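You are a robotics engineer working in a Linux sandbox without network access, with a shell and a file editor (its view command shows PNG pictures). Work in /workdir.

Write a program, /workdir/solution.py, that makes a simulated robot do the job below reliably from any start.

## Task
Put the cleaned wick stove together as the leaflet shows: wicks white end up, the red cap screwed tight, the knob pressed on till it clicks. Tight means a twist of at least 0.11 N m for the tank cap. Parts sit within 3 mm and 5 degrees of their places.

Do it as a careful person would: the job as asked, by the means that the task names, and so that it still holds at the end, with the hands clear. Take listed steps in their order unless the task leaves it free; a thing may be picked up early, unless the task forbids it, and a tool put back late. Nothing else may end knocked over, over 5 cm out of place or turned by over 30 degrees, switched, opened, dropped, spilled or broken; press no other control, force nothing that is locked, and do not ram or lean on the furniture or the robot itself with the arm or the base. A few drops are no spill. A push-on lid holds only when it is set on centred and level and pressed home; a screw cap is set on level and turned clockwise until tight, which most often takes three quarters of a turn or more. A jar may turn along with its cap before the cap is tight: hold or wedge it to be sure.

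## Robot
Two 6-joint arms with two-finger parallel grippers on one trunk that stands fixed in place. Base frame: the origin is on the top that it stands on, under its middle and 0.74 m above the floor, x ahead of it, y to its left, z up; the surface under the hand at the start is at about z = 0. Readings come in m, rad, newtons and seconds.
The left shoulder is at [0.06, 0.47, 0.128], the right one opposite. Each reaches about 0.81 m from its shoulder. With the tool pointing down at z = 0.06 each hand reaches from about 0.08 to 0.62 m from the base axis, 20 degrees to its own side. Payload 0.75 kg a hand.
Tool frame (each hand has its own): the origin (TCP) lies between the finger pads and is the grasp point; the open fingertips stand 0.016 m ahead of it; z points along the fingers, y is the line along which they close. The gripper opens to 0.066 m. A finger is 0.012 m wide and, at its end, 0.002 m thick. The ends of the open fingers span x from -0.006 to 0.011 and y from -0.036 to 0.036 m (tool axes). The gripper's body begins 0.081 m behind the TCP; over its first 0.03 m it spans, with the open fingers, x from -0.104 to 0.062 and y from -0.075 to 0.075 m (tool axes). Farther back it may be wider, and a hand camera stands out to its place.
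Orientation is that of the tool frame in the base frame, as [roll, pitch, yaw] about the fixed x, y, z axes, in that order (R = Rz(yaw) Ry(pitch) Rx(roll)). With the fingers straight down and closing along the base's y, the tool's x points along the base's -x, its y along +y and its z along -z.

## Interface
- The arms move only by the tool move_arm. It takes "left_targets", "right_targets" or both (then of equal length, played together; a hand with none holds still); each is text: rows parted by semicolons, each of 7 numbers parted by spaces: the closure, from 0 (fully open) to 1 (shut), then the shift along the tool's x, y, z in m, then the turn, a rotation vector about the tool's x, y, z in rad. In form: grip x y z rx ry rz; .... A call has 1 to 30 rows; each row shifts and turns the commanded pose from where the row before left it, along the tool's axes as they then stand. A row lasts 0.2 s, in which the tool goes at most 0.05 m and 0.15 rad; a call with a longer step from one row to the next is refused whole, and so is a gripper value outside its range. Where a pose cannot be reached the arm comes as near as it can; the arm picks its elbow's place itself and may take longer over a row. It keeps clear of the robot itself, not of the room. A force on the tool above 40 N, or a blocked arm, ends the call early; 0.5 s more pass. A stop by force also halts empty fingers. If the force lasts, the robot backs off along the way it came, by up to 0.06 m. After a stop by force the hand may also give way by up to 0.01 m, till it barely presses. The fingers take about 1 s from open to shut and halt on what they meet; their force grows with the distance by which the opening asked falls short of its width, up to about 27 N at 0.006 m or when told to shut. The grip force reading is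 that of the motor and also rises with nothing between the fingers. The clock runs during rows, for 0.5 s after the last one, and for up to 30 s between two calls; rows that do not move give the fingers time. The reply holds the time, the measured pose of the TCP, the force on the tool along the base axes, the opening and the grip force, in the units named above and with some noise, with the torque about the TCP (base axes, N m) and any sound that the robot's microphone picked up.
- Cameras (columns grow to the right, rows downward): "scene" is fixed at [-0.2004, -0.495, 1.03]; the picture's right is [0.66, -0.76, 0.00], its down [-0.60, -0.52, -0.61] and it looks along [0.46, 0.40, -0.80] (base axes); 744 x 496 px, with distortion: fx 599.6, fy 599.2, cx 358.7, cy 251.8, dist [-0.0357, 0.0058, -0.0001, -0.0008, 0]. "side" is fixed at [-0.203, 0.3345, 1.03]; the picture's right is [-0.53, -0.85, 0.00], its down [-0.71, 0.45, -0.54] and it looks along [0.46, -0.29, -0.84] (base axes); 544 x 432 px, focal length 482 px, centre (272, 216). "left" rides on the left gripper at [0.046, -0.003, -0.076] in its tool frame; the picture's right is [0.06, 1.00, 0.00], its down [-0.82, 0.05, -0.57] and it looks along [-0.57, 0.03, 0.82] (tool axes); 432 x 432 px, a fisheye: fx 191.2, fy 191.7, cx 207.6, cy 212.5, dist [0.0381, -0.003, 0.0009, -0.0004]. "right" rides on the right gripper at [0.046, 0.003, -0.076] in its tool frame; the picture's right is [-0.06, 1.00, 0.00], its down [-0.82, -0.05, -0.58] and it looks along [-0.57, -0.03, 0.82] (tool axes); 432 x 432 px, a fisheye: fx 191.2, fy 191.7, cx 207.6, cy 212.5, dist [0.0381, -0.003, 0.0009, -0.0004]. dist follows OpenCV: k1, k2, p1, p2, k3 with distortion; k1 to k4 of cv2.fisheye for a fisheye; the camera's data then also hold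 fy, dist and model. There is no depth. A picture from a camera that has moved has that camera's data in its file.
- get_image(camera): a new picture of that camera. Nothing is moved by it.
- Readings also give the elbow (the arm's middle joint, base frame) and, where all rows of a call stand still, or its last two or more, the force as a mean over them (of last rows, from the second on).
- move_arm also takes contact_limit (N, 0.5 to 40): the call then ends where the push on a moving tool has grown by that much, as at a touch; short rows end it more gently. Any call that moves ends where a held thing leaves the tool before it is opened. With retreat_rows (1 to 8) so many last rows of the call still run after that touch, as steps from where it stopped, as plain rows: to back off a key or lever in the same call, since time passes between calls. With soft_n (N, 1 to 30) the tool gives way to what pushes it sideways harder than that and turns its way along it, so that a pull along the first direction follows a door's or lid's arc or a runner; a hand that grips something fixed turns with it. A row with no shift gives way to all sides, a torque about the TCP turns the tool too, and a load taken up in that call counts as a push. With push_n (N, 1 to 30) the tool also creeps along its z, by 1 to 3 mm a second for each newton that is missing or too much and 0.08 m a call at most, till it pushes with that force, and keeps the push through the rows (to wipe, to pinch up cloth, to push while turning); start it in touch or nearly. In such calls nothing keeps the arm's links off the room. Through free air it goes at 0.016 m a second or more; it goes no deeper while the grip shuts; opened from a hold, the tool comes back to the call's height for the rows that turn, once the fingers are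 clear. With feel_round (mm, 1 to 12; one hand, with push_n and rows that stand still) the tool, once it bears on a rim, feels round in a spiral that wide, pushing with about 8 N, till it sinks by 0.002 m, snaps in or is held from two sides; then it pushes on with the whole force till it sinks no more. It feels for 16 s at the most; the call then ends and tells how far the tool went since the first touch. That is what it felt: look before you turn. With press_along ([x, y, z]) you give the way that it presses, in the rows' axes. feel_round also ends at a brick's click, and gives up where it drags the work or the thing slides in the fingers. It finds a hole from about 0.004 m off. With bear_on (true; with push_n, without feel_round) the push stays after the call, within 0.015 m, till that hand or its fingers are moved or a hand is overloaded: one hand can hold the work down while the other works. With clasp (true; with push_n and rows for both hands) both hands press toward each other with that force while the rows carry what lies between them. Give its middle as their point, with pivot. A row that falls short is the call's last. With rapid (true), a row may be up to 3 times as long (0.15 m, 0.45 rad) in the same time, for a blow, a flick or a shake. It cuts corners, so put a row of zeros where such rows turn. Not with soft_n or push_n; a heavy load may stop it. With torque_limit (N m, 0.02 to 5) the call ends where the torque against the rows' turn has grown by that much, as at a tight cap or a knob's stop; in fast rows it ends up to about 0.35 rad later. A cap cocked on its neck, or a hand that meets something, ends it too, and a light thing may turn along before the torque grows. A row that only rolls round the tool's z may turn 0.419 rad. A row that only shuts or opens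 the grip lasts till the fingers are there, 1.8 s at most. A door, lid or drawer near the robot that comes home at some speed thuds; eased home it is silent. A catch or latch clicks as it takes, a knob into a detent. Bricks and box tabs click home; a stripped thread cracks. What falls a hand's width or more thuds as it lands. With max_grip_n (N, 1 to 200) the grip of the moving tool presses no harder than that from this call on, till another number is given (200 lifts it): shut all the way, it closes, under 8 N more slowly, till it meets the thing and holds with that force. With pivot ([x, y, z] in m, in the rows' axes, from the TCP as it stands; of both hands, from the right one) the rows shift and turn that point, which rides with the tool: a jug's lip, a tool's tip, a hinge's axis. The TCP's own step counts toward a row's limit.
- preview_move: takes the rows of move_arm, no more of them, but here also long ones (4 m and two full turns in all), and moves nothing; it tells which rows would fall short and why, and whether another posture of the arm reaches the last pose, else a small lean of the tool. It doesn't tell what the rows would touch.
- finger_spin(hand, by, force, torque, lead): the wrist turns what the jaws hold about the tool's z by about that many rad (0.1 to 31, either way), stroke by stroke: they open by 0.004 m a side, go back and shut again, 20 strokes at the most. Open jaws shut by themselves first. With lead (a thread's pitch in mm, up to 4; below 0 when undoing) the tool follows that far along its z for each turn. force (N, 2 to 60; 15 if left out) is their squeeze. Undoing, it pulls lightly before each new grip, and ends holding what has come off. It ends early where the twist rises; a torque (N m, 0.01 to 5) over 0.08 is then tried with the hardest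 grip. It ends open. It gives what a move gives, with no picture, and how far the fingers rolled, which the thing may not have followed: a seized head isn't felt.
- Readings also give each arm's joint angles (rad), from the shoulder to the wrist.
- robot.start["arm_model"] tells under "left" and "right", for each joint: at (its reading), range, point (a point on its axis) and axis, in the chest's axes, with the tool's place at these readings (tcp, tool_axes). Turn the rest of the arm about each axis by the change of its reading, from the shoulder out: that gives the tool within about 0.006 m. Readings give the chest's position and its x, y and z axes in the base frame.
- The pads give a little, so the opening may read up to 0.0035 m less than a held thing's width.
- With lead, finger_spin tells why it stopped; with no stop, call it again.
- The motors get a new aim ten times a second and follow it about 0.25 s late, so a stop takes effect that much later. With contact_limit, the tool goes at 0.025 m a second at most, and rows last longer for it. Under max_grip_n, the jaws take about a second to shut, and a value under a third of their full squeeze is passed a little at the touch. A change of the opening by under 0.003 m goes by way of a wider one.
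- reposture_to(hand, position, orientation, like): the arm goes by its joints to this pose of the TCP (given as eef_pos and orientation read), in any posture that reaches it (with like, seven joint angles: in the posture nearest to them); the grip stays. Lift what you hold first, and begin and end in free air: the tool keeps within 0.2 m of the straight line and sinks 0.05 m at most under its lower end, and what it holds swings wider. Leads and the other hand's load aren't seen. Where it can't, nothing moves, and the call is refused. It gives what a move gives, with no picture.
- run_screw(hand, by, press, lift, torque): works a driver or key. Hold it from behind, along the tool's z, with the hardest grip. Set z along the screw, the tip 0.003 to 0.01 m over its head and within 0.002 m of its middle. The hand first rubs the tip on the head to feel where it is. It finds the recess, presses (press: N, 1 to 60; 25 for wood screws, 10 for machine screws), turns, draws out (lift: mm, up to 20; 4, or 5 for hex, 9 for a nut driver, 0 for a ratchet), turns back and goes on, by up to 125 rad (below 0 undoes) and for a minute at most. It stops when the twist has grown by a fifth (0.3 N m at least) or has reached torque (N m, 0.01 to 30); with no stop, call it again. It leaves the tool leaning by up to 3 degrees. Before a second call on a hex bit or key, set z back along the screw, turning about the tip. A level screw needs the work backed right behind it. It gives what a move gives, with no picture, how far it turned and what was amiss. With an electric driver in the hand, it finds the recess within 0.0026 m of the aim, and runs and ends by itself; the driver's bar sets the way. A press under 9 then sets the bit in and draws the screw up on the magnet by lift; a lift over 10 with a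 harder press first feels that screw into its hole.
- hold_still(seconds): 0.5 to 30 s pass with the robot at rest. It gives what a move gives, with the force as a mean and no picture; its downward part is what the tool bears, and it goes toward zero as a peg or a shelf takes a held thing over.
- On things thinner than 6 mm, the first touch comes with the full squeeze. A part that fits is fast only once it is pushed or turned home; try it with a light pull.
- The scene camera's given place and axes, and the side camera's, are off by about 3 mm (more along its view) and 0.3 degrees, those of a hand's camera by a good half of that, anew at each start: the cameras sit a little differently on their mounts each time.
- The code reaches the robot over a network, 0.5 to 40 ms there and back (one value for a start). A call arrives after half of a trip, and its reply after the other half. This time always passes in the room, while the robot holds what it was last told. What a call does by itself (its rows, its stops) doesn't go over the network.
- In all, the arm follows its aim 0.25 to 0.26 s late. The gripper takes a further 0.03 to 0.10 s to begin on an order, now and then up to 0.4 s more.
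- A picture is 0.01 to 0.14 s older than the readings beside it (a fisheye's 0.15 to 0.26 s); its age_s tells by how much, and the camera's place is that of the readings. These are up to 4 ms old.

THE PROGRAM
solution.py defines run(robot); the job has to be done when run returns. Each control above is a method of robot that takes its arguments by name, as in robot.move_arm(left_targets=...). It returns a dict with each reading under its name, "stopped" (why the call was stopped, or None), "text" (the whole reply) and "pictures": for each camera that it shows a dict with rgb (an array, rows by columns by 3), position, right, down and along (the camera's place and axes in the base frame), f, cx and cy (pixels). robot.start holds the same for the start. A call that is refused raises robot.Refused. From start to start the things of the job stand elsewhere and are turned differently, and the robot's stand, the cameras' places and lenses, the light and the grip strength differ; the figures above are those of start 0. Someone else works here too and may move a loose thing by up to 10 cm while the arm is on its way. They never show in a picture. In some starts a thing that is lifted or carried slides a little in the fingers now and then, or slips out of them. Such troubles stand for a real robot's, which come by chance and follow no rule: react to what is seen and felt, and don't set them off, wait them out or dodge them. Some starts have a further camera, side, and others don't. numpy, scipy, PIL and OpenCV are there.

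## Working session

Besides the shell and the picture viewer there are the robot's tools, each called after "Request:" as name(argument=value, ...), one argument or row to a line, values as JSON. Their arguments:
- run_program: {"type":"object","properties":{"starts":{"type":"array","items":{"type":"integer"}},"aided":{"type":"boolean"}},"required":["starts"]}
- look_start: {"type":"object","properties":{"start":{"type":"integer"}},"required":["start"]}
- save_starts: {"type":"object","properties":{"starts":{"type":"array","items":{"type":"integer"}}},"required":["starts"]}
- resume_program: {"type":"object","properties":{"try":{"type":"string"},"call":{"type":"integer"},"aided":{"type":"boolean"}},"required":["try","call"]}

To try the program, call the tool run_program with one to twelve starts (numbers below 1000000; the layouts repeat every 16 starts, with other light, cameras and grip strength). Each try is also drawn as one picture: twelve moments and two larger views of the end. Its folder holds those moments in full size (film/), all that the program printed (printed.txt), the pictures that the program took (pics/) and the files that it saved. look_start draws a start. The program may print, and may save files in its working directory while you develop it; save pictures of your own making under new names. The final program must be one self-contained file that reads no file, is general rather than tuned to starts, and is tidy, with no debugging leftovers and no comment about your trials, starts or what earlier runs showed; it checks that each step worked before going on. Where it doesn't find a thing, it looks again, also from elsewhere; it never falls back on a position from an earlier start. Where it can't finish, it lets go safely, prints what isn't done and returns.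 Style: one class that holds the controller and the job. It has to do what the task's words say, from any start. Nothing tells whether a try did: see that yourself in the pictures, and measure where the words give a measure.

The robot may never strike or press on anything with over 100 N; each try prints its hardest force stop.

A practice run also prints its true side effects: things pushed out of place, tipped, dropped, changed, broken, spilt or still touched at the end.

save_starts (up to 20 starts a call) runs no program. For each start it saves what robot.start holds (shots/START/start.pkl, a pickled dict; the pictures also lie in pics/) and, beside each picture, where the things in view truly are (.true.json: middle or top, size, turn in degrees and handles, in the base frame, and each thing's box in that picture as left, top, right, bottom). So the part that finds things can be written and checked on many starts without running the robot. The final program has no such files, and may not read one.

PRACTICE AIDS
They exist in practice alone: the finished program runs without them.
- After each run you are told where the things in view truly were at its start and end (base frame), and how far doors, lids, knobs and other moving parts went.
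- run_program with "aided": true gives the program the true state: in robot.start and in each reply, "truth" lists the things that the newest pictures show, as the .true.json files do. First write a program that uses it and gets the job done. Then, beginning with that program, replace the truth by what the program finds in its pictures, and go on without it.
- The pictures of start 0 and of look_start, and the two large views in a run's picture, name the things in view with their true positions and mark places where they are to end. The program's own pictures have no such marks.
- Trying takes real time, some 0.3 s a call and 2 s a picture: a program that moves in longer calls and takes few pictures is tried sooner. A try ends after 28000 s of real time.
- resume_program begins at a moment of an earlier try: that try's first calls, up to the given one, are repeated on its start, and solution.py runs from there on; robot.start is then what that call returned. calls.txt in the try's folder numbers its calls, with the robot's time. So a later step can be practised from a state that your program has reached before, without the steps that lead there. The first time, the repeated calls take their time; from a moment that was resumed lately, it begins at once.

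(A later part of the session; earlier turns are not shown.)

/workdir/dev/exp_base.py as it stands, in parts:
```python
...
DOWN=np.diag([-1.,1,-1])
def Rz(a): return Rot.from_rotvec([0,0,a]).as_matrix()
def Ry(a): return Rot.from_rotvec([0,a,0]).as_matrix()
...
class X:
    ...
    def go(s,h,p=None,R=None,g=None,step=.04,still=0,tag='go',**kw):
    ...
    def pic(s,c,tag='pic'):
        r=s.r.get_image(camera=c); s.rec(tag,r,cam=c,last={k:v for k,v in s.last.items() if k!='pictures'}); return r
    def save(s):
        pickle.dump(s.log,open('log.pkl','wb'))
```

View /workdir/runs/003_start0/film.png

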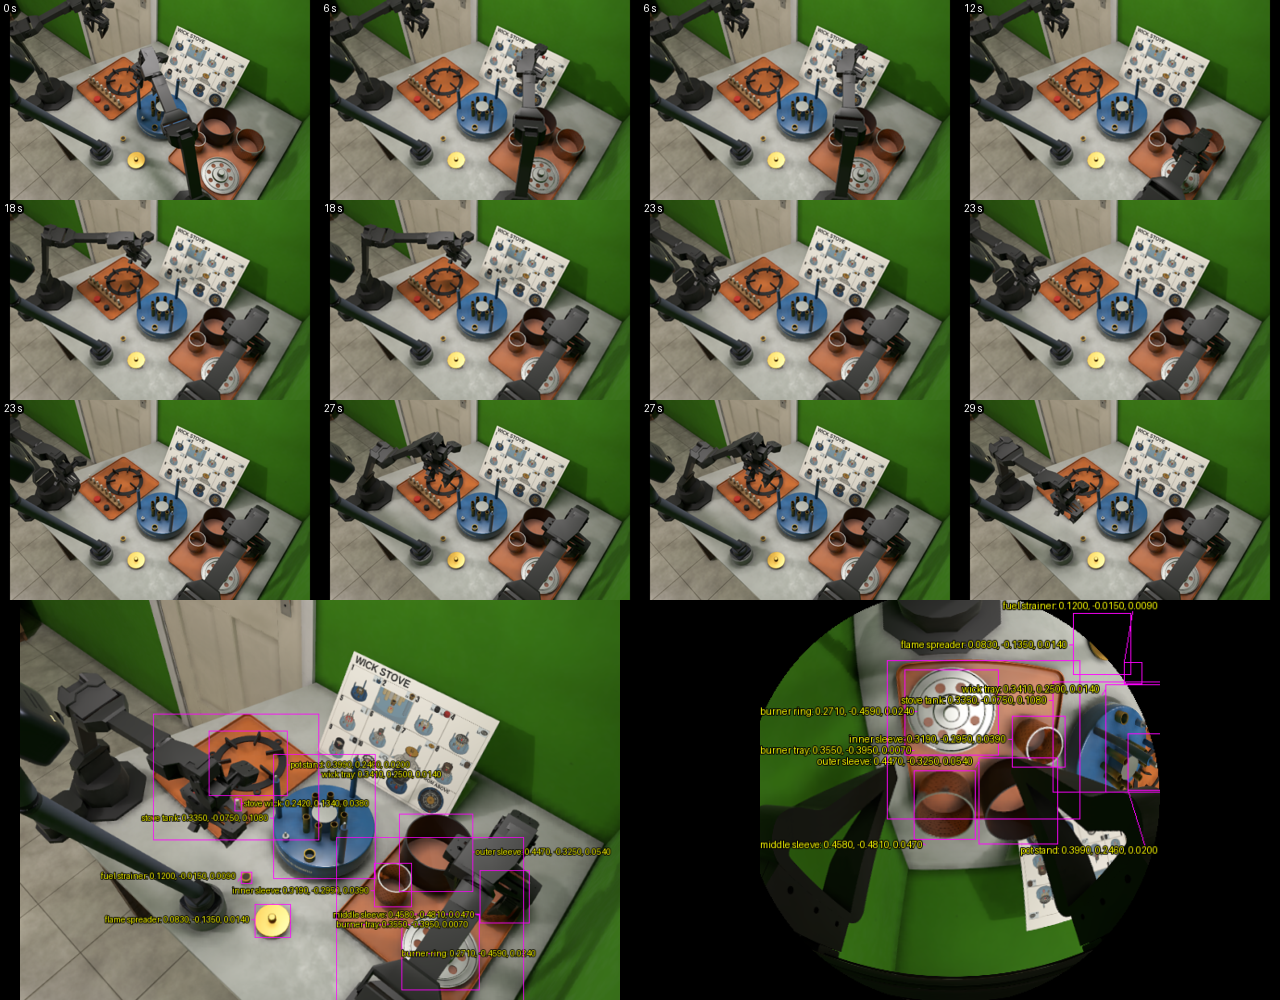

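```bash
cd /workdir; cat > dev/mont.py <<'E'
import sys,cv2,numpy as np,glob
# mont.py out dir scale cols rot names...
out,d,k,cols,rot=sys.argv[1:6]; k=float(k); cols=int(cols)
ims=[]
for n in sys.argv[6:]:
    box=None
    if ':' in n: n,b=n.split(':'); box=list(map(int,b.split(',')))
    f=sorted(glob.glob(f'{d}/pics/{n}*.png'))[0]
    im=cv2.imread(f)
    if box: im=im[box[1]:box[3],box[0]:box[2]]
    im=cv2.resize(im,None,fx=k,fy=k,interpolation=cv2.INTER_CUBIC)
    if 'r' in rot: im=im[::-1,::-1].copy()
    if 'g' in rot: im=(255*(im/255.)**.6).astype(np.uint8)
    cv2.putText(im,n,(4,14),0,.5,(0,255,255)); ims.append(im)
H=max(i.shape[0] for i in ims); W=max(i.shape[1] for i in ims)
ims=[np.pad(i,((0,H-i.shape[0]),(0,W-i.shape[1]),(0,0))) for i in ims]
while len(ims)%cols: ims.append(0*ims[0])
cv2.imwrite(out,np.vstack([np.hstack(ims[i:i+cols]) for i in range(0,len(ims),cols)]))
E
python3 dev/mont.py v/a.png runs/003_start0 2 2 r 009 011 014 017
```

```text
(no output)
```

View /workdir/v/a.png

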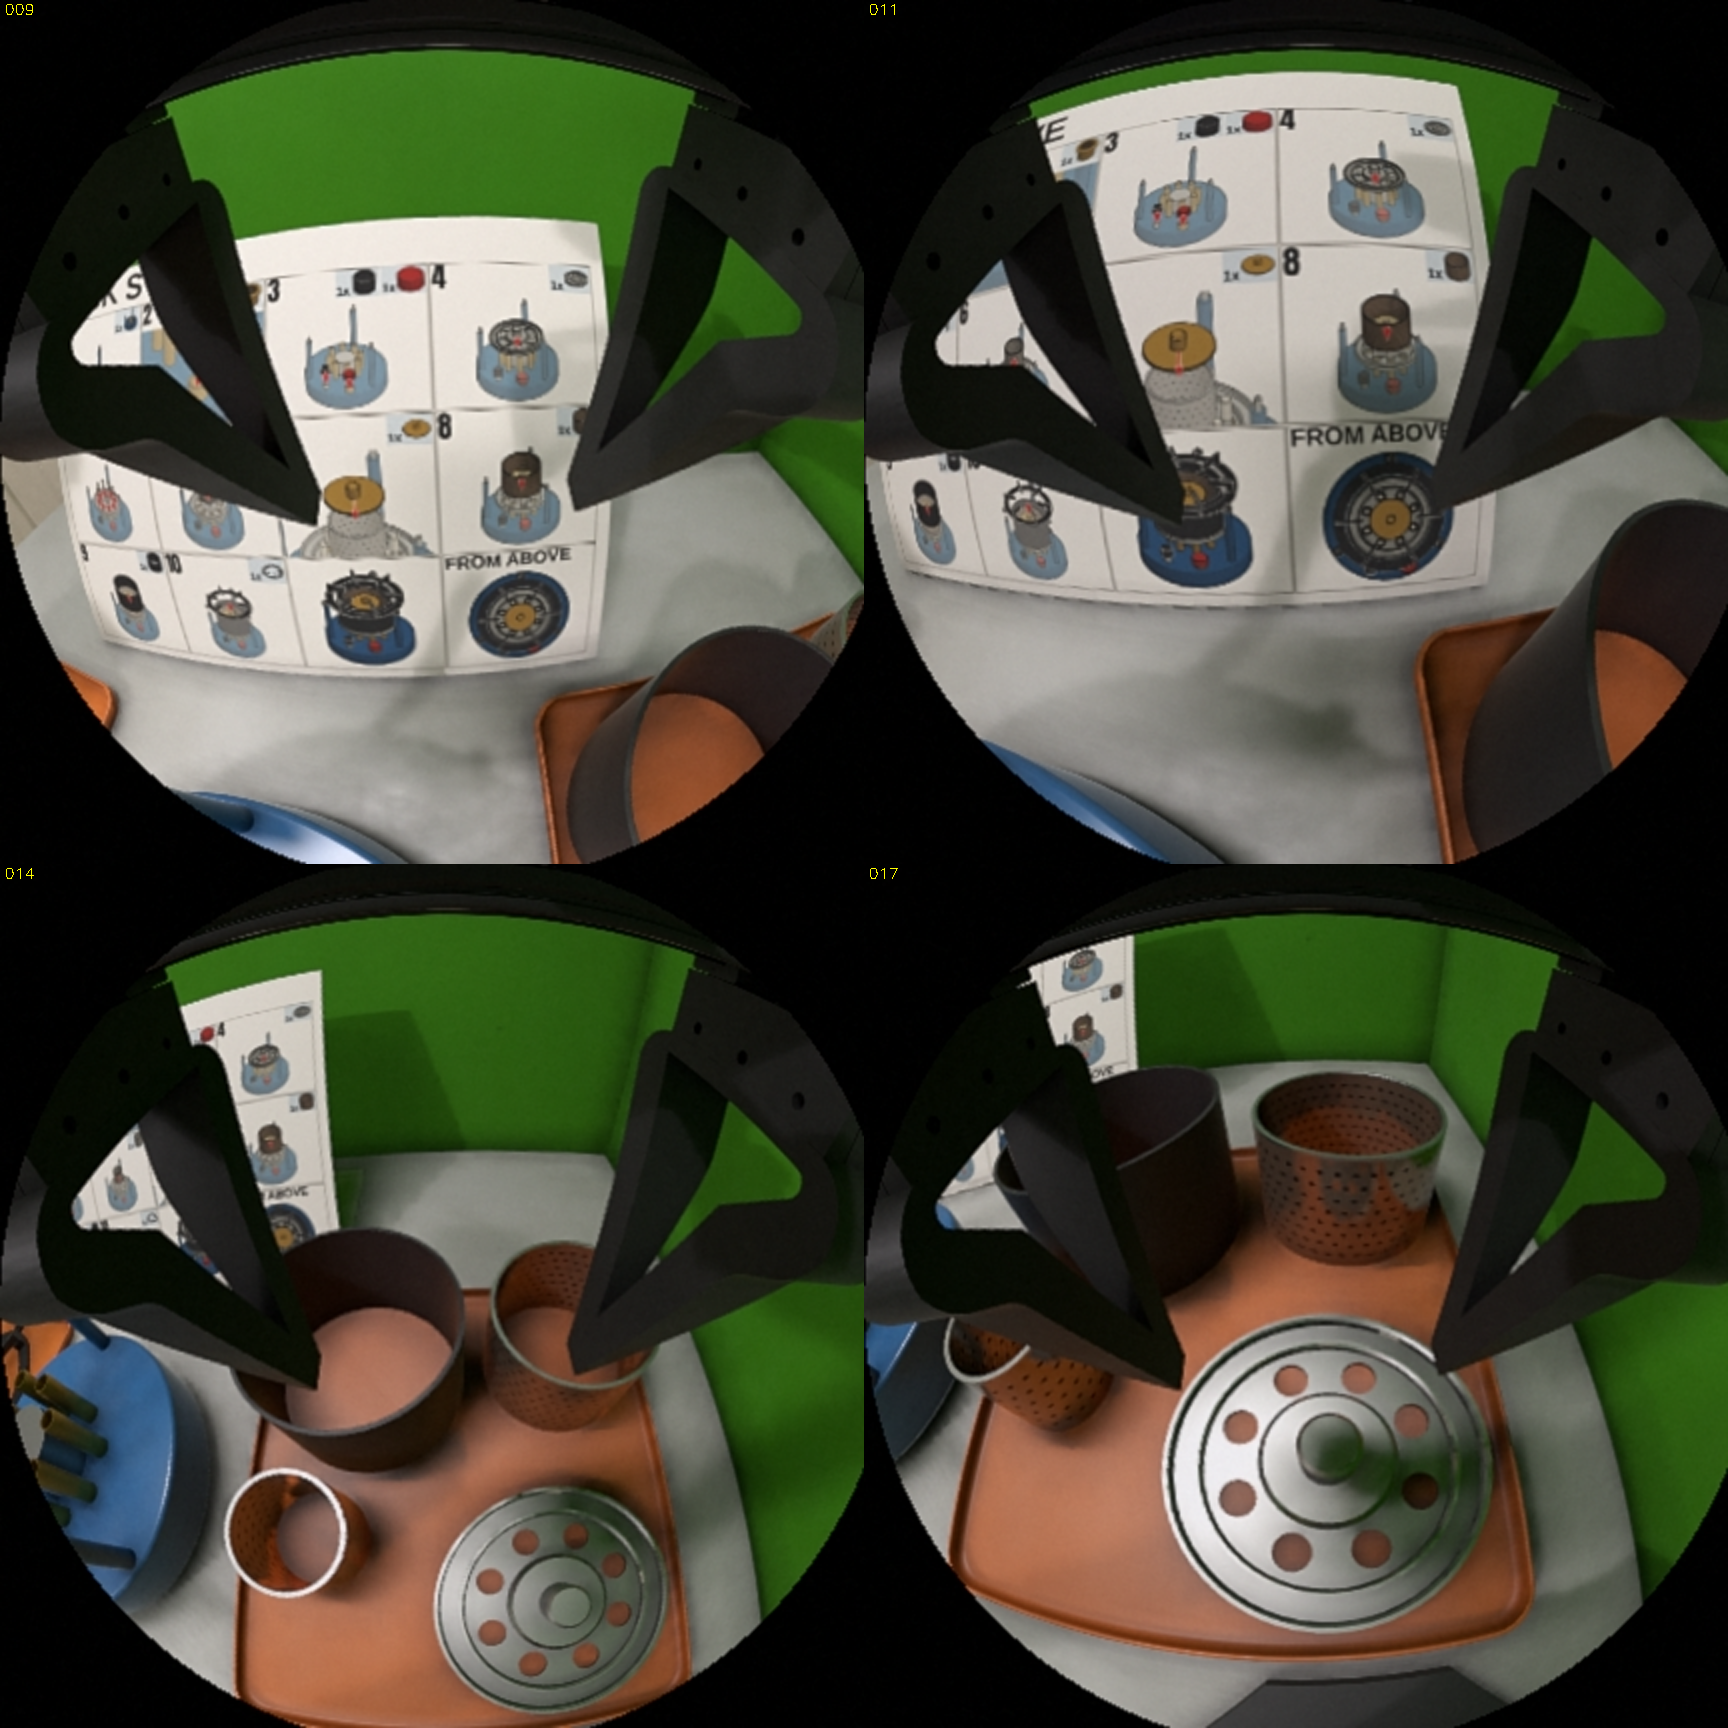

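```bash
cd /workdir; cat >> dev/exp_base.py <<'E'
SH={'left':np.array([.06,.47,.1281]),'right':np.array([.06,-.47,.1281])}
SG={'left':-1,'right':1}
UX,UZ,FA,TL=.05955,.3,.3,.1997
def q6(h,q7):
    q=np.array([q7[0],q7[1],q7[3],q7[4],q7[5],q7[6]],float); q[[0,3,5]]*=SG[h]; return q
def fk(h,q,full=False):
    p=SH[h].copy(); P=[];A=[]
    R=Rz(q[0]); P.append(p);A.append(R[:,2]); P.append(p);A.append(R[:,1])
    R=R@Ry(q[1]); p=p+R@[UX,0,UZ]; P.append(p);A.append(R[:,1])
    R=R@Ry(q[2]); p=p+R@[0,0,FA]; P.append(p);A.append(R[:,2])
    R=R@Rz(q[3]); P.append(p);A.append(R[:,1])
    R=R@Ry(q[4]); P.append(p);A.append(R[:,2])
    R=R@Rz(q[5]); p=p+R@[0,0,TL]
    if full:
        P=np.array(P);A=np.array(A)
        return p,R,np.vstack([np.cross(A,p-P).T,A.T]),P,A
    return p,R
LIM=np.array([[-3.05,3.05],[-1.815,1.2217],[.25,3.1],[-3.05,3.05],[-1.83,2.199],[-3.05,3.05]])
def ik(h,p,R):
    w=np.array(p)-TL*R[:,2]-SH[h]; q0=np.arctan2(w[1],w[0]); r=np.hypot(w[0],w[1]); d=np.linalg.norm(w)
    U=np.hypot(UX,UZ); a=np.arctan2(UX,UZ); c=(d*d-U*U-FA*FA)/(2*U*FA)
    if abs(c)>1: return None
    b=np.arccos(c); q1=np.arctan2(r,w[2])-np.arctan2(FA*np.sin(b),U+FA*np.cos(b))-a; q2=b+a
    M=(Rz(q0)@Ry(q1+q2)).T@R
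    q3=np.arctan2(M[1,2],M[0,2]); q4=np.arccos(np.clip(M[2,2],-1,1)); q5=np.arctan2(M[2,1],-M[2,0])
    return np.array([q0,q1,q2,q3,q4,q5])
def ok(h,p,R):
    q=ik(h,p,R); return q is not None and (q>LIM[:,0]).all() and (q<LIM[:,1]).all()
E
cat dev/exp_base.py > solution.py; cat >> solution.py <<'E'
def run(robot):
    x=X(robot)
    def view(h,p,yaw,tilt,tag):
        R=Rz(np.radians(yaw))@Ry(-np.radians(tilt))@DOWN
        if not ok(h,p,R): print('NO',p,yaw,tilt); return
        x.go(h,p,R,still=2)
        if tag: x.pic(h,tag)
    try:
        r=robot.preview_move(right_targets='0 0 0 0 0 0 0'); print(r)
        r=robot.preview_move(right_targets='0 -0.5 0 0 0 0 0'); print(r['text'])
        view('right',[.335,-.075,.26],55,0,'tank')
        view('right',[.335,-.075,.24],0,0,'tank')
        view('right',[.335,-.075,.24],110,0,'tank')
        view('right',[.335,-.075,.24],170,0,'tank')
        view('right',[.335,-.075,.24],55,0,'tank')
        view('right',[.335,-.075,.17],55,0,'tank'); x.pic('scene'); x.pic('side')
        view('right',[.335,-.075,.25],55,0,None)
        view('right',[.23,-.075,.25],0,0,'tank')
        view('right',[.23,-.075,.16],0,0,'tank')
        view('right',[.18,-.075,.16],0,0,'tank')
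        view('right',[.18,-.075,.16],20,35,'tank')
        view('right',[.19,-.085,.10],20,45,'tank')
        view('right',[.18,-.075,.16],20,35,None)
        view('right',[.12,-.015,.16],80,0,'strainer')
        view('right',[.12,-.015,.06],80,0,'strainer')
        view('right',[.12,-.035,.06],80,45,'strainer')
        view('right',[.083,-.135,.08],80,0,'spreader')
        view('right',[.083,-.175,.06],80,45,'spreader')
        view('right',[.15,-.2,.2],60,0,'x')
        view('right',[.26,-.25,.18],60,45,'tank')
        view('right',[.32,-.295,.16],30,0,'inner')
        view('right',[.271,-.459,.16],0,0,None)
        view('right',[.271,-.459,.085],0,0,'ring')
        view('right',[.271,-.459,.16],0,0,None)
        view('right',[.271,-.41,.12],-80,25,'ring')
        view('right',[.271,-.459,.2],0,0,None)
        view('left',[.40,.246,.16],-30,0,'stand')
        view('left',[.40,.246,.08],-30,0,'stand')
        view('left',[.36,.33,.08],-60,40,'stand')
        view('left',[.40,.246,.06],-60,45,'stand')
        view('left',[.40,.246,.14],-30,0,None)
        view('left',[.25,.24,.12],0,0,'wicks')
        view('left',[.19,.20,.12],-60,0,'cap')
        view('left',[.17,.19,.065],-90,0,'cap')
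        view('left',[.16,.21,.07],-70,35,'cap')
        view('left',[.20,.17,.10],-35,45,'wicks')
        view('left',[.30,.30,.25],0,0,None)
        view('right',[.335,-.2,.26],55,0,None)
        view('right',[.335,-.075,.25],55,0,None)
        view('right',[.335,-.075,.19],55,0,None)
        for ax in range(3):
            e=Rz(np.radians(55))[:,ax]
            for sgn,n in((1,8),(-1,16),(1,8)):
                for i in range(n): x.go('right',x.cmd['right'][0]+sgn*.0015*e,tag=f'step{ax}')
    finally: x.save()
E
```

```text
(no output)
```

Request:
run_program(
  starts=[0],
)

```text
start 0: the program ran to its end; ended at 156 s after 170 calls; force stops 0; side effects: none; picture: runs/004_start0/film.png
truly, at the start (base frame, m): fuel strainer middle [0.12, -0.015, 0.009], turned 96.0 degrees; burner ring middle [0.271, -0.459, 0.024], turned -90.0 degrees; stove wick middle [0.258, 0.378, 0.038], turned -94.0 degrees; stove wick middle [0.255, 0.344, 0.038], turned -94.0 degrees; stove wick middle [0.253, 0.309, 0.038], turned -94.0 degrees; stove wick middle [0.251, 0.274, 0.038], turned -94.0 degrees; stove wick middle [0.248, 0.239, 0.038], turned -94.0 degrees; stove wick middle [0.246, 0.204, 0.038], turned -94.0 degrees; stove wick middle [0.244, 0.169, 0.038], turned -94.0 degrees; stove wick middle [0.242, 0.134, 0.038], turned -94.0 degrees; inner sleeve middle [0.319, -0.295, 0.039], turned -90.0 degrees; middle sleeve middle [0.458, -0.481, 0.047], turned -90.0 degrees; outer sleeve middle [0.447, -0.325, 0.054], turned -90.0 degrees; flame spreader middle [0.083, -0.135, 0.014], turned -34.0 degrees; pot stand middle [0.399, 0.246, 0.02], turned -94.0 degrees; tank cap middle [0.197, 0.26, 0.013], turned -94.0 degrees
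truly, at the end (base frame, m): fuel strainer middle [0.103, 0.057, 0.009], turned 97.0 degrees; burner ring middle [0.271, -0.459, 0.024], turned -90.0 degrees; stove wick middle [0.258, 0.378, 0.038], turned -94.0 degrees; stove wick middle [0.255, 0.344, 0.038], turned -94.0 degrees; stove wick middle [0.253, 0.309, 0.038], turned -94.0 degrees; stove wick middle [0.251, 0.274, 0.038], turned -94.0 degrees; stove wick middle [0.248, 0.239, 0.038], turned -94.0 degrees; stove wick middle [0.246, 0.204, 0.038], turned -94.0 degrees; stove wick middle [0.244, 0.169, 0.038], turned -94.0 degrees; stove wick middle [0.242, 0.134, 0.038], turned -94.0 degrees; inner sleeve middle [0.319, -0.295, 0.039], turned -90.0 degrees; middle sleeve middle [0.458, -0.481, 0.047], turned -90.0 degrees; outer sleeve middle [0.447, -0.325, 0.054], turned -90.0 degrees; flame spreader middle [0.083, -0.135, 0.014], turned -34.0 degrees; pot stand middle [0.399, 0.246, 0.02], turned -94.0 degrees; tank cap middle [0.197, 0.26, 0.013], turned -94.0 degrees
[3.0, 5.4, 2.9] T [-0.12, 0.09, 0.0] w 0.066 0.1 None []
step2 t=145.2 right cmd [ 0.335  -0.075   0.1885] err [ 2.9 13.7 -5.3] rot [-4.7  1.  -0.1] F [3.1, 4.5, 2.3] T [-0.14, 0.06, 0.01] w 0.066 0.0 None []
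step2 t=145.9 right cmd [ 0.335 -0.075  0.187] err [ 3.  13.8 -5.2] rot [-4.6  0.9 -0.1] F [3.0, 5.1, 1.2] T [-0.13, 0.06, 0.0] w 0.066 0.1 None []
step2 t=146.7 right cmd [ 0.335  -0.075   0.1855] err [ 2.7 13.5 -6.9] rot [-4.8  1.  -0.1] F [2.6, 4.5, 1.9] T [-0.1, 0.03, -0.02] w 0.066 0.0 None []
step2 t=147.4 right cmd [ 0.335 -0.075  0.184] err [ 2.8 13.4 -9.3] rot [-4.9  1.2 -0.1] F [2.8, 6.0, 1.7] T [-0.07, 0.03, 0.0] w 0.066 0.0 None []
step2 t=148.1 right cmd [ 0.335  -0.075   0.1825] err [ 2.8 13.4 -8.8] rot [-4.8  1.1 -0.1] F [3.6, 5.2, 3.3] T [-0.16, 0.09, 0.01] w 0.066 0.0 None []
step2 t=148.9 right cmd [ 0.335 -0.075  0.181] err [ 2.8 13.4 -7.6] rot [-4.9  1.1 -0.1] F [3.5, 4.2, 1.5] T [-0.1, 0.07, -0.03] w 0.066 0.1 None []
step2 t=149.6 right cmd [ 0.335  -0.075   0.1795] err [ 2.6 13.6 -8.4] rot [-4.9  1.1 -0.1] F [3.7, 5.8, 2.2] T [-0.12, 0.08, 0.02] w 0.066 0.0 None []
step2 t=150.3 right cmd [ 0.335 -0.075  0.178] err [  2.4  13.1 -10.1] rot [-5.1  1.3 -0.1] F [4.0, 6.9, 1.8] T [-0.15, 0.09, 0.01] w 0.066 0.0 None []
step2 t=151.1 right cmd [ 0.335  -0.075   0.1795] err [  2.4  13.1 -11.6] rot [-5.1  1.3 -0.1] F [0.1, 2.2, -1.3] T [0.08, -0.08, 0.03] w 0.066 0.0 None []
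step2 t=151.8 right cmd [ 0.335 -0.075  0.181] err [  1.8  12.  -12.2] rot [-5.4  1.4 -0.1] F [-0.8, -1.9, -2.0] T [0.13, -0.09, 0.0] w 0.066 0.0 None []
step2 t=152.5 right cmd [ 0.335  -0.075   0.1825] err [  2.2  12.8 -10.5] rot [-5.1  1.2 -0.1] F [-1.2, -2.2, -3.2] T [0.11, -0.08, 0.0] w 0.066 0.1 None []
step2 t=153.3 right cmd [ 0.335 -0.075  0.184] err [  2.3  12.9 -10.7] rot [-5.   1.2 -0.1] F [-2.5, -2.1, -3.1] T [0.08, -0.06, 0.04] w 0.066 0.1 None []
step2 t=154.0 right cmd [ 0.335  -0.075   0.1855] err [  2.1  12.7 -11.9] rot [-5.1  1.2 -0.1] F [-0.3, -0.4, -1.6] T [0.14, -0.1, 0.03] w 0.066 0.1 None []
step2 t=154.8 right cmd [ 0.335 -0.075  0.187] err [ 2.1 12.5 -9.9] rot [-5.   1.2 -0.1] F [-1.8, -2.3, -2.0] T [0.09, -0.03, -0.02] w 0.066 0.1 None []
step2 t=155.5 right cmd [ 0.335  -0.075   0.1885] err [ 1.9 12.9 -8.9] rot [-4.9  1.1 -0.1] F [-2.1, -3.5, -3.2] T [0.11, -0.05, 0.03] w 0.066 0.1 None []
step2 t=156.2 right cmd [ 0.335 -0.075  0.19 ] err [ 1.7 12.5 -9.1] rot [-4.9  1.1 -0.2] F [-1.2, -2.5, -1.8] T [0.11, -0.06, 0.0] w 0.066 0.0 None []
```

```bash
cd /workdir; head -46 runs/004_start0/printed.txt | cut -c1-420 | sed 's/ T \[.*//'; python3 - <<'E'
import sys; sys.path.insert(0,'dev')
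from exp_base import *
np.set_printoptions(suppress=True,linewidth=200,precision=1)
L=pickle.load(open('runs/004_start0/log.pkl','rb'))
p0=None
for e in L:
    if e['tag'].startswith('step'):
        r=e['r']; p=np.array(r['right_eef_pos']); R=Rot.from_euler('xyz',r['right_orientation']).as_matrix()
        q=ik('right',p,R)
        if p0 is None: p0=p;q0=q;c0=e['cmd']['right'][0]; print(np.round(q-q6('right',r['right_joint angles']),4)*1e3)
        A=Rz(np.radians(55))
        if e['tag']!='step2': print((e['cmd']['right'][0]-c0)@A*1e3,(p-p0)@A*1e3,np.round((q-q0)*1e3).astype(int))
E
```

```text
{'stopped': None, 'text': 'every row is in reach', 'every row is in reach': '', 'pictures': {}}
right hand would fall short: row 1 (row 1: the arm is stretched; short by 0.458 m and 0.0 rad; no clear posture reaches the last pose from here)
go t=2.5 right cmd [ 0.335 -0.075  0.26 ] err [ 1.3  1.8 -6.9] rot [-0.4  0.4 -0.3] F [5.1, 7.8, 4.1]
go t=4.8 right cmd [ 0.335 -0.075  0.24 ] err [ 1.7  1.5 -6.4] rot [-0.6  0.4  0.2] F [4.7, 7.7, 3.3]
go t=8.6 right cmd [ 0.335 -0.075  0.24 ] err [ 1.5  1.4 -6.9] rot [-0.6  0.4 -0.4] F [3.4, 3.4, 0.7]
go t=11.2 right cmd [ 0.335 -0.075  0.24 ] err [ 1.4  1.2 -6.8] rot [-0.5  0.4 -0.3] F [3.9, 4.2, 1.0]
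go t=15.2 right cmd [ 0.335 -0.075  0.24 ] err [ 1.4  1.  -6.8] rot [-0.6  0.3 -0. ] F [2.4, 3.9, 0.9]
go t=16.5 right cmd [ 0.335 -0.075  0.17 ] err [ 0.5 -0.4 -8.9] rot [-0.6  0.3 -0.1] F [4.5, 5.5, 1.3]
go t=18.0 right cmd [ 0.335 -0.075  0.25 ] err [-2.6 -3.   1.7] rot [ 0.3 -0.3 -0.1] F [-4.6, -6.0, -4.4]
go t=20.4 right cmd [ 0.23  -0.075  0.25 ] err [ 2.9  1.4 -5.2] rot [-0.6  0.1  0. ] F [2.6, 5.4, 2.0]
go t=21.9 right cmd [ 0.23  -0.075  0.16 ] err [2.7 1.5 3.2] rot [ 0.  -0.2  0. ] F [1.1, 2.0, 1.3]
go t=23.3 right cmd [ 0.18  -0.075  0.16 ] err [ 2.4  1.4 -3.8] rot [-0.8 -0.1  0.1] F [1.0, 5.2, 0.5]
go t=25.5 right cmd [ 0.18  -0.075  0.16 ] err [ 0.4  0.8 -3.2] rot [-0.6 -0.1 -0.3] F [0.8, 5.3, -0.3]
go t=26.9 right cmd [ 0.19  -0.085  0.1  ] err [1.3 0.7 5.1] rot [ 0.6 -0.3 -0.4] F [0.8, 0.0, 2.1]
go t=28.3 right cmd [ 0.18  -0.075  0.16 ] err [-0.7 -2.  -7.4] rot [-1.  -0.3  0.4] F [0.0, -0.7, -2.2]
go t=31.0 right cmd [ 0.12  -0.015  0.16 ] err [-0.4 -2.5  1. ] rot [ 0.1 -0.7  0.1] F [-0.5, -5.9, -2.0]
go t=32.6 right cmd [ 0.12  -0.015  0.06 ] err [0.6 4.2 4.8] rot [ 0.5 -0.8  0.2] F [-0.3, 1.3, 1.8]
go t=34.8 right cmd [ 0.12  -0.035  0.06 ] err [ 2.8  1.9 -3.7] rot [-3.4 -0.1 -0. ] F [0.6, 5.2, -0.9]
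go t=37.1 right cmd [ 0.083 -0.135  0.08 ] err [2.  0.2 6. ] rot [-2.6 -0.  -0.3] F [1.3, -3.4, -0.6]
go t=39.3 right cmd [ 0.083 -0.175  0.06 ] err [3.  5.6 9. ] rot [-4.4  0.1 -0.6] F [0.1, 3.3, -0.3]
go t=41.9 right cmd [ 0.15 -0.2   0.2 ] err [ 1.1 11.3  8. ] rot [-4.4  0.4  0.4] F [-1.9, -2.6, -2.1]
go t=44.1 right cmd [ 0.26 -0.25  0.18] err [ 1.2 13.3 12.4] rot [-4.1  0.8 -0.1] F [2.5, 1.1, 1.5]
go t=46.5 right cmd [ 0.32  -0.295  0.16 ] err [-1.9 10.9 13.5] rot [-3.9  0.9  0.2] F [-2.9, -1.8, -1.5]
go t=48.4 right cmd [ 0.271 -0.459  0.16 ] err [ 5.  12.3 24.5] rot [-3.5  0.7 -0.2] F [3.8, 0.8, 1.5]
go t=49.8 right cmd [ 0.271 -0.459  0.085] err [ 0.4  6.  30. ] rot [-3.4  0.4 -0.2] F [0.1, 1.0, 2.4]
go t=51.1 right cmd [ 0.271 -0.459  0.16 ] err [-0.4  8.6 21.4] rot [-3.8  1.5 -0.3] F [0.2, -0.6, -2.9]
go t=54.3 right cmd [ 0.271 -0.41   0.12 ] err [-2.3  7.8 21.4] rot [-3.9  1.1 -0.1] F [-2.5, -1.6, -1.7]
go t=57.5 right cmd [ 0.271 -0.459  0.2  ] err [-0.7 14.7 24.6] rot [-3.7  0.8 -0. ] F [-2.5, -0.6, -1.6]
go t=59.4 left cmd [0.4   0.246 0.16 ] err [-0.3 -2.2  4.5] rot [ 0.3 -0.2  0.3] F [-1.8, 0.3, 1.6]
go t=60.8 left cmd [0.4   0.246 0.08 ] err [ 2.8 -3.7  5.8] rot [ 0.2 -0.3  0. ] F [0.1, 0.4, 2.0]
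go t=63.2 left cmd [0.36 0.33 0.08] err [ 2.7  0.7 -0.8] rot [ 0.2  0.  -0.1] F [4.4, -1.0, -1.4]
go t=64.7 left cmd [0.4   0.246 0.06 ] err [-4.1  0.6  1.7] rot [ 0.4  0.2 -0.4] F [-3.1, 1.8, 1.3]
go t=67.1 left cmd [0.4   0.246 0.14 ] err [-1.5  2.5  0.3] rot [0.1 0.1 0.1] F [-3.2, 3.2, -2.0]
go t=68.8 left cmd [0.25 0.24 0.12] err [ 0.6  0.2 -0.7] rot [ 0.7  0.2 -0.3] F [3.3, -3.7, 0.0]
go t=71.4 left cmd [0.19 0.2  0.12] err [ 0.5  1.7 -0.8] rot [ 0.6 -0.3  0.2] F [-0.2, 1.8, -0.9]
go t=73.2 left cmd [0.17  0.19  0.065] err [2.2 0.  3.5] rot [ 0.  -0.8  0.1] F [0.1, -0.3, 2.7]
go t=75.4 left cmd [0.16 0.21 0.07] err [ 2.3  0.5 -1.2] rot [ 0.8 -0.2 -0. ] F [1.8, -3.2, 0.2]
go t=77.4 left cmd [0.2  0.17 0.1 ] err [ 1.5  4.4 -2.1] rot [ 0.4 -0.5  0. ] F [0.0, 2.4, 0.8]
go t=80.0 left cmd [0.3  0.3  0.25] err [-1.9  0.9 -1.5] rot [ 0.3 -0.5 -0.2] F [-2.1, 2.4, -2.0]
go t=82.3 right cmd [ 0.335 -0.2    0.26 ] err [ 2.1 18.   6.9] rot [-4.1  0.7 -0.4] F [-3.0, -4.1, -2.9]
go t=84.0 right cmd [ 0.335 -0.075  0.25 ] err [ 3.8 16.1 -3.3] rot [-4.3  0.7 -0. ] F [-4.8, -7.3, -4.2]
go t=85.4 right cmd [ 0.335 -0.075  0.19 ] err [  3.8  15.4 -12.7] rot [-5.3  1.3  0. ] F [4.8, 8.9, 3.0]
step0 t=86.1 right cmd [ 0.3359 -0.0738  0.19  ] err [  2.8  14.2 -12.7] rot [-5.3  1.3  0. ] F [1.6, 2.6, -0.7]
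step0 t=86.8 right cmd [ 0.3367 -0.0725  0.19  ] err [ 2.3 13.6 -8.7] rot [-5.  1.  0.] F [-2.4, -3.1, -2.5]
step0 t=87.6 right cmd [ 0.3376 -0.0713  0.19  ] err [ 2.  12.9 -7.5] rot [-4.8  1.   0. ] F [-2.9, -3.9, -3.0]
step0 t=88.3 right cmd [ 0.3384 -0.0701  0.19  ] err [ 1.5 12.2 -4.5] rot [-4.5  0.8 -0.1] F [-4.0, -6.4, -1.7]
[ 1.1  0.3  0.9  0.3 -1.7  1.2]
[0. 0. 0.] [0. 0. 0.] [0 0 0 0 0 0]
[1.5 0.  0. ] [0.7 0.2 4. ] [  1  -1 -12  -1   6   0]
[3. 0. 0.] [ 1.5 -0.   5.2] [  0   1 -19   0   8   0]
[4.5 0.  0. ] [ 2.1 -0.   8.2] [  0  -1 -28   1  12   0]
[6. 0. 0.] [ 4.1  0.2 10. ] [  0   9 -50   0  22   0]
[7.5 0.  0. ] [4.8 0.2 9.9] [  0  12 -55   0  24   0]
[9. 0. 0.] [7.  0.1 9.9] [  0  23 -73   0  30  -1]
[10.5  0.   0. ] [ 8.1  0.3 10.5] [  0  29 -87   0  37  -1]
[9. 0. 0.] [ 8.2  0.3 10.1] [  0  32 -90   0  39  -1]
[7.5 0.  0. ] [7.3 0.4 7. ] [  0  29 -75   0  32  -1]
[6. 0. 0.] [6.3 0.2 2.2] [  0  31 -62   1  26   0]
[4.5 0.  0. ] [ 5.   0.1 -0.4] [  0  29 -48   0  21  -1]
[3. 0. 0.] [ 3.6 -0.1  0.4] [  0  19 -34   0  15  -1]
[1.5 0.  0. ] [2.  0.1 0.4] [  0  13 -23   0  13   0]
[0. 0. 0.] [ 0.9 -0.   0.8] [  0   7 -15   0  10   0]
[-1.5 -0.   0. ] [-0.6  0.   1.5] [ 0 -2 -1  0  3  0]
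[-3. -0.  0.] [-2.8 -0.   0.7] [  0 -14  21   0  -8   0]
[-4.5 -0.   0. ] [-3.8  0.   0.3] [  0 -19  32   0 -13   1]
[-6. -0.  0.] [-5.6 -0.2  1.2] [  0 -27  43   0 -15   0]
[-7.5 -0.   0. ] [-5.7 -0.3  1.6] [  0 -28  42   0 -14   0]
[-9. -0.  0.] [-8.  -0.1  2. ] [  0 -39  59   0 -21   1]
[-10.5  -0.    0. ] [-9.3 -0.3  1.8] [  0 -45  71   0 -26   1]
[-12.  -0.   0.] [-10.6  -0.4   1.6] [ -1 -51  82   1 -31   1]
[-13.5  -0.    0. ] [-12.5  -0.3   2.2] [  0 -62  97   1 -38   1]
[-12.  -0.   0.] [-12.6  -0.3   2.4] [  0 -62  98   1 -37   1]
[-10.5  -0.    0. ] [-11.3  -0.4   4.3] [  0 -60  88   1 -34   1]
[-9. -0.  0.] [-10.8  -0.2   6.7] [  0 -63  83   1 -34   1]
[-7.5 -0.   0. ] [-9.6 -0.2 10.3] [  0 -61  68   1 -26   1]
[-6. -0.  0.] [-9.1 -0.3 10.9] [  0 -60  64   1 -25   1]
[-4.5 -0.   0. ] [-7.6 -0.3  9.9] [  0 -51  53   1 -21   0]
[-3. -0.  0.] [-6.3 -0.3 10.2] [  0 -45  41   1 -16   0]
[-1.5 -0.   0. ] [-4.  -0.1 10.1] [  0 -36  26   1 -11   1]
[-1.5  1.5  0. ] [-4.  -0.1  9.9] [ -1 -34  23   2  -9   2]
[-1.5  3.   0. ] [-3.9  0.4 10.2] [  1 -35  25   1 -10   5]
[-1.5  4.5  0. ] [-3.8  2.5 10.4] [  5 -34  22   1  -9   9]
[-1.5  6.   0. ] [-3.8  4.  10.5] [  8 -34  21   1  -8  12]
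[-1.5  7.5  0. ] [-4.   5.9 10.4] [ 12 -34  23   1  -9  16]
[-1.5  9.   0. ] [-3.8  6.6 10.4] [ 13 -33  21   1  -8  18]
[-1.5 10.5  0. ] [-3.9  8.7 10.2] [ 17 -33  22   1  -9  20]
[-1.5 12.   0. ] [-4.  10.2 10.8] [ 20 -33  19   1  -6  25]
[-1.5 10.5  0. ] [-4.  10.5 10.8] [ 21 -33  19   1  -6  24]
[-1.5  9.   0. ] [-3.9 10.5 10.7] [ 21 -33  19   1  -7  23]
[-1.5  7.5  0. ] [-4.   9.3 10.6] [ 18 -33  20   2  -7  21]
[-1.5  6.   0. ] [-3.9  7.9 10.7] [ 16 -33  20   2  -7  18]
[-1.5  4.5  0. ] [-3.6  6.4 10.7] [ 13 -32  18   2  -6  17]
[-1.5  3.   0. ] [-3.5  4.7 10.7] [  9 -32  18   1  -6  14]
[-1.5  1.5  0. ] [-3.5  3.2 10.7] [  6 -32  18   1  -6  11]
[-1.5 -0.   0. ] [-3.5  1.8 10.8] [  4 -32  18   1  -6   8]
[-1.5 -1.5  0. ] [-3.4  0.8 11. ] [  2 -32  16   1  -5   6]
[-1.5 -3.   0. ] [-3.3 -1.  11.1] [ -2 -32  16   0  -5   0]
[-1.5 -4.5  0. ] [-3.4 -1.9 10.9] [ -5 -33  18   2  -7  -2]
[-1.5 -6.   0. ] [-3.2 -3.6 10.8] [ -8 -32  17   2  -6  -5]
[-1.5 -7.5  0. ] [-3.2 -4.9 10.9] [-10 -31  16   2  -6  -8]
[-1.5 -9.   0. ] [-3.1 -6.8 10.9] [-14 -32  16   2  -6 -12]
[ -1.5 -10.5   0. ] [-3.2 -8.2 10.9] [-17 -32  16   2  -6 -13]
[ -1.5 -12.    0. ] [ -3.  -10.   10.8] [-21 -29  12   1  -3 -16]
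[ -1.5 -10.5   0. ] [ -3.  -10.3  10.7] [-21 -29  13   1  -3 -17]
[-1.5 -9.   0. ] [ -3.  -10.3  10.7] [-21 -29  13   1  -3 -17]
[-1.5 -7.5  0. ] [-3.4 -9.1 10.8] [-19 -31  16   1  -4 -14]
[-1.5 -6.   0. ] [-3.1 -7.4 10.6] [-16 -29  14   2  -4 -11]
[-1.5 -4.5  0. ] [-3.1 -5.8 10.6] [-12 -29  14   2  -4 -10]
[-1.5 -3.   0. ] [-3.4 -4.2 10.4] [ -9 -31  17   2  -5  -7]
[-1.5 -1.5  0. ] [-3.3 -2.8 10.3] [ -6 -30  16   2  -5  -4]
[-1.5 -0.   0. ] [-3.2 -1.7 10.3] [ -3 -30  15   0  -5  -1]
```

```bash
cd /workdir; python3 - <<'E'
import pickle
L=pickle.load(open('runs/004_start0/log.pkl','rb'))
for e in L:
    r=e['r']
    if 'time' in r:
        ex=[l for l in r['text'].split('\n') if not any(l.startswith(k) for k in('time','left_','right_','chest','right joints allow','left joints allow'))]
        if ex or 32<r['time']<45: print(r['time'],ex,r['right_joint angles'])
E
ls runs/004_start0/pics | grep png | tr '\n' ' '
```

```text
32.6 [] [1.445, 0.44, 0.0, 1.504, -0.012, 1.187, 0.049]
34.8 [] [1.447, 0.127, 0.0, 2.232, -0.648, 0.07, 0.675]
37.1 [] [1.499, 0.065, 0.0, 1.984, -0.005, 1.136, 0.11]
39.3 [] [1.569, -0.328, 0.0, 2.677, -0.951, 0.159, 1.077]
41.9 [] [1.269, -0.157, 0.0, 1.817, -0.016, 1.557, 0.215]
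44.1 [] [0.742, -0.571, 0.0, 2.374, 0.298, 0.663, -0.487]
000_left.png 000_right.png 000_scene.png 000_side.png 004_right.png 006_right.png 009_right.png 011_right.png 014_right.png 016_right.png 017_scene.png 018_side.png 021_right.png 024_right.png 026_right.png 028_right.png 030_right.png 034_right.png 036_right.png 039_right.png 041_right.png 043_right.png 046_right.png 048_right.png 050_right.png 054_right.png 058_right.png 062_left.png 064_left.png 066_left.png 069_left.png 072_left.png 075_left.png 077_left.png 079_left.png 082_left.png 
```

```bash
cd /workdir; python3 dev/mont.py v/a.png runs/004_start0 1.5 3 rg 004:0,0,432,330 016:0,0,432,330 021:0,0,432,330 024:0,0,432,330 028:0,0,432,330 030:0,0,432,330 043:0,0,432,330 054:0,0,432,330 058:0,0,432,330;  python3 dev/mont.py v/b.png runs/004_start0 1.5 3 rg 062:0,0,432,330 064:0,0,432,330 066:0,0,432,330 069:0,0,432,330 072:0,0,432,330 075:0,0,432,330 077:0,0,432,330 079:0,0,432,330 082:0,0,432,330
```

```text
(no output)
```

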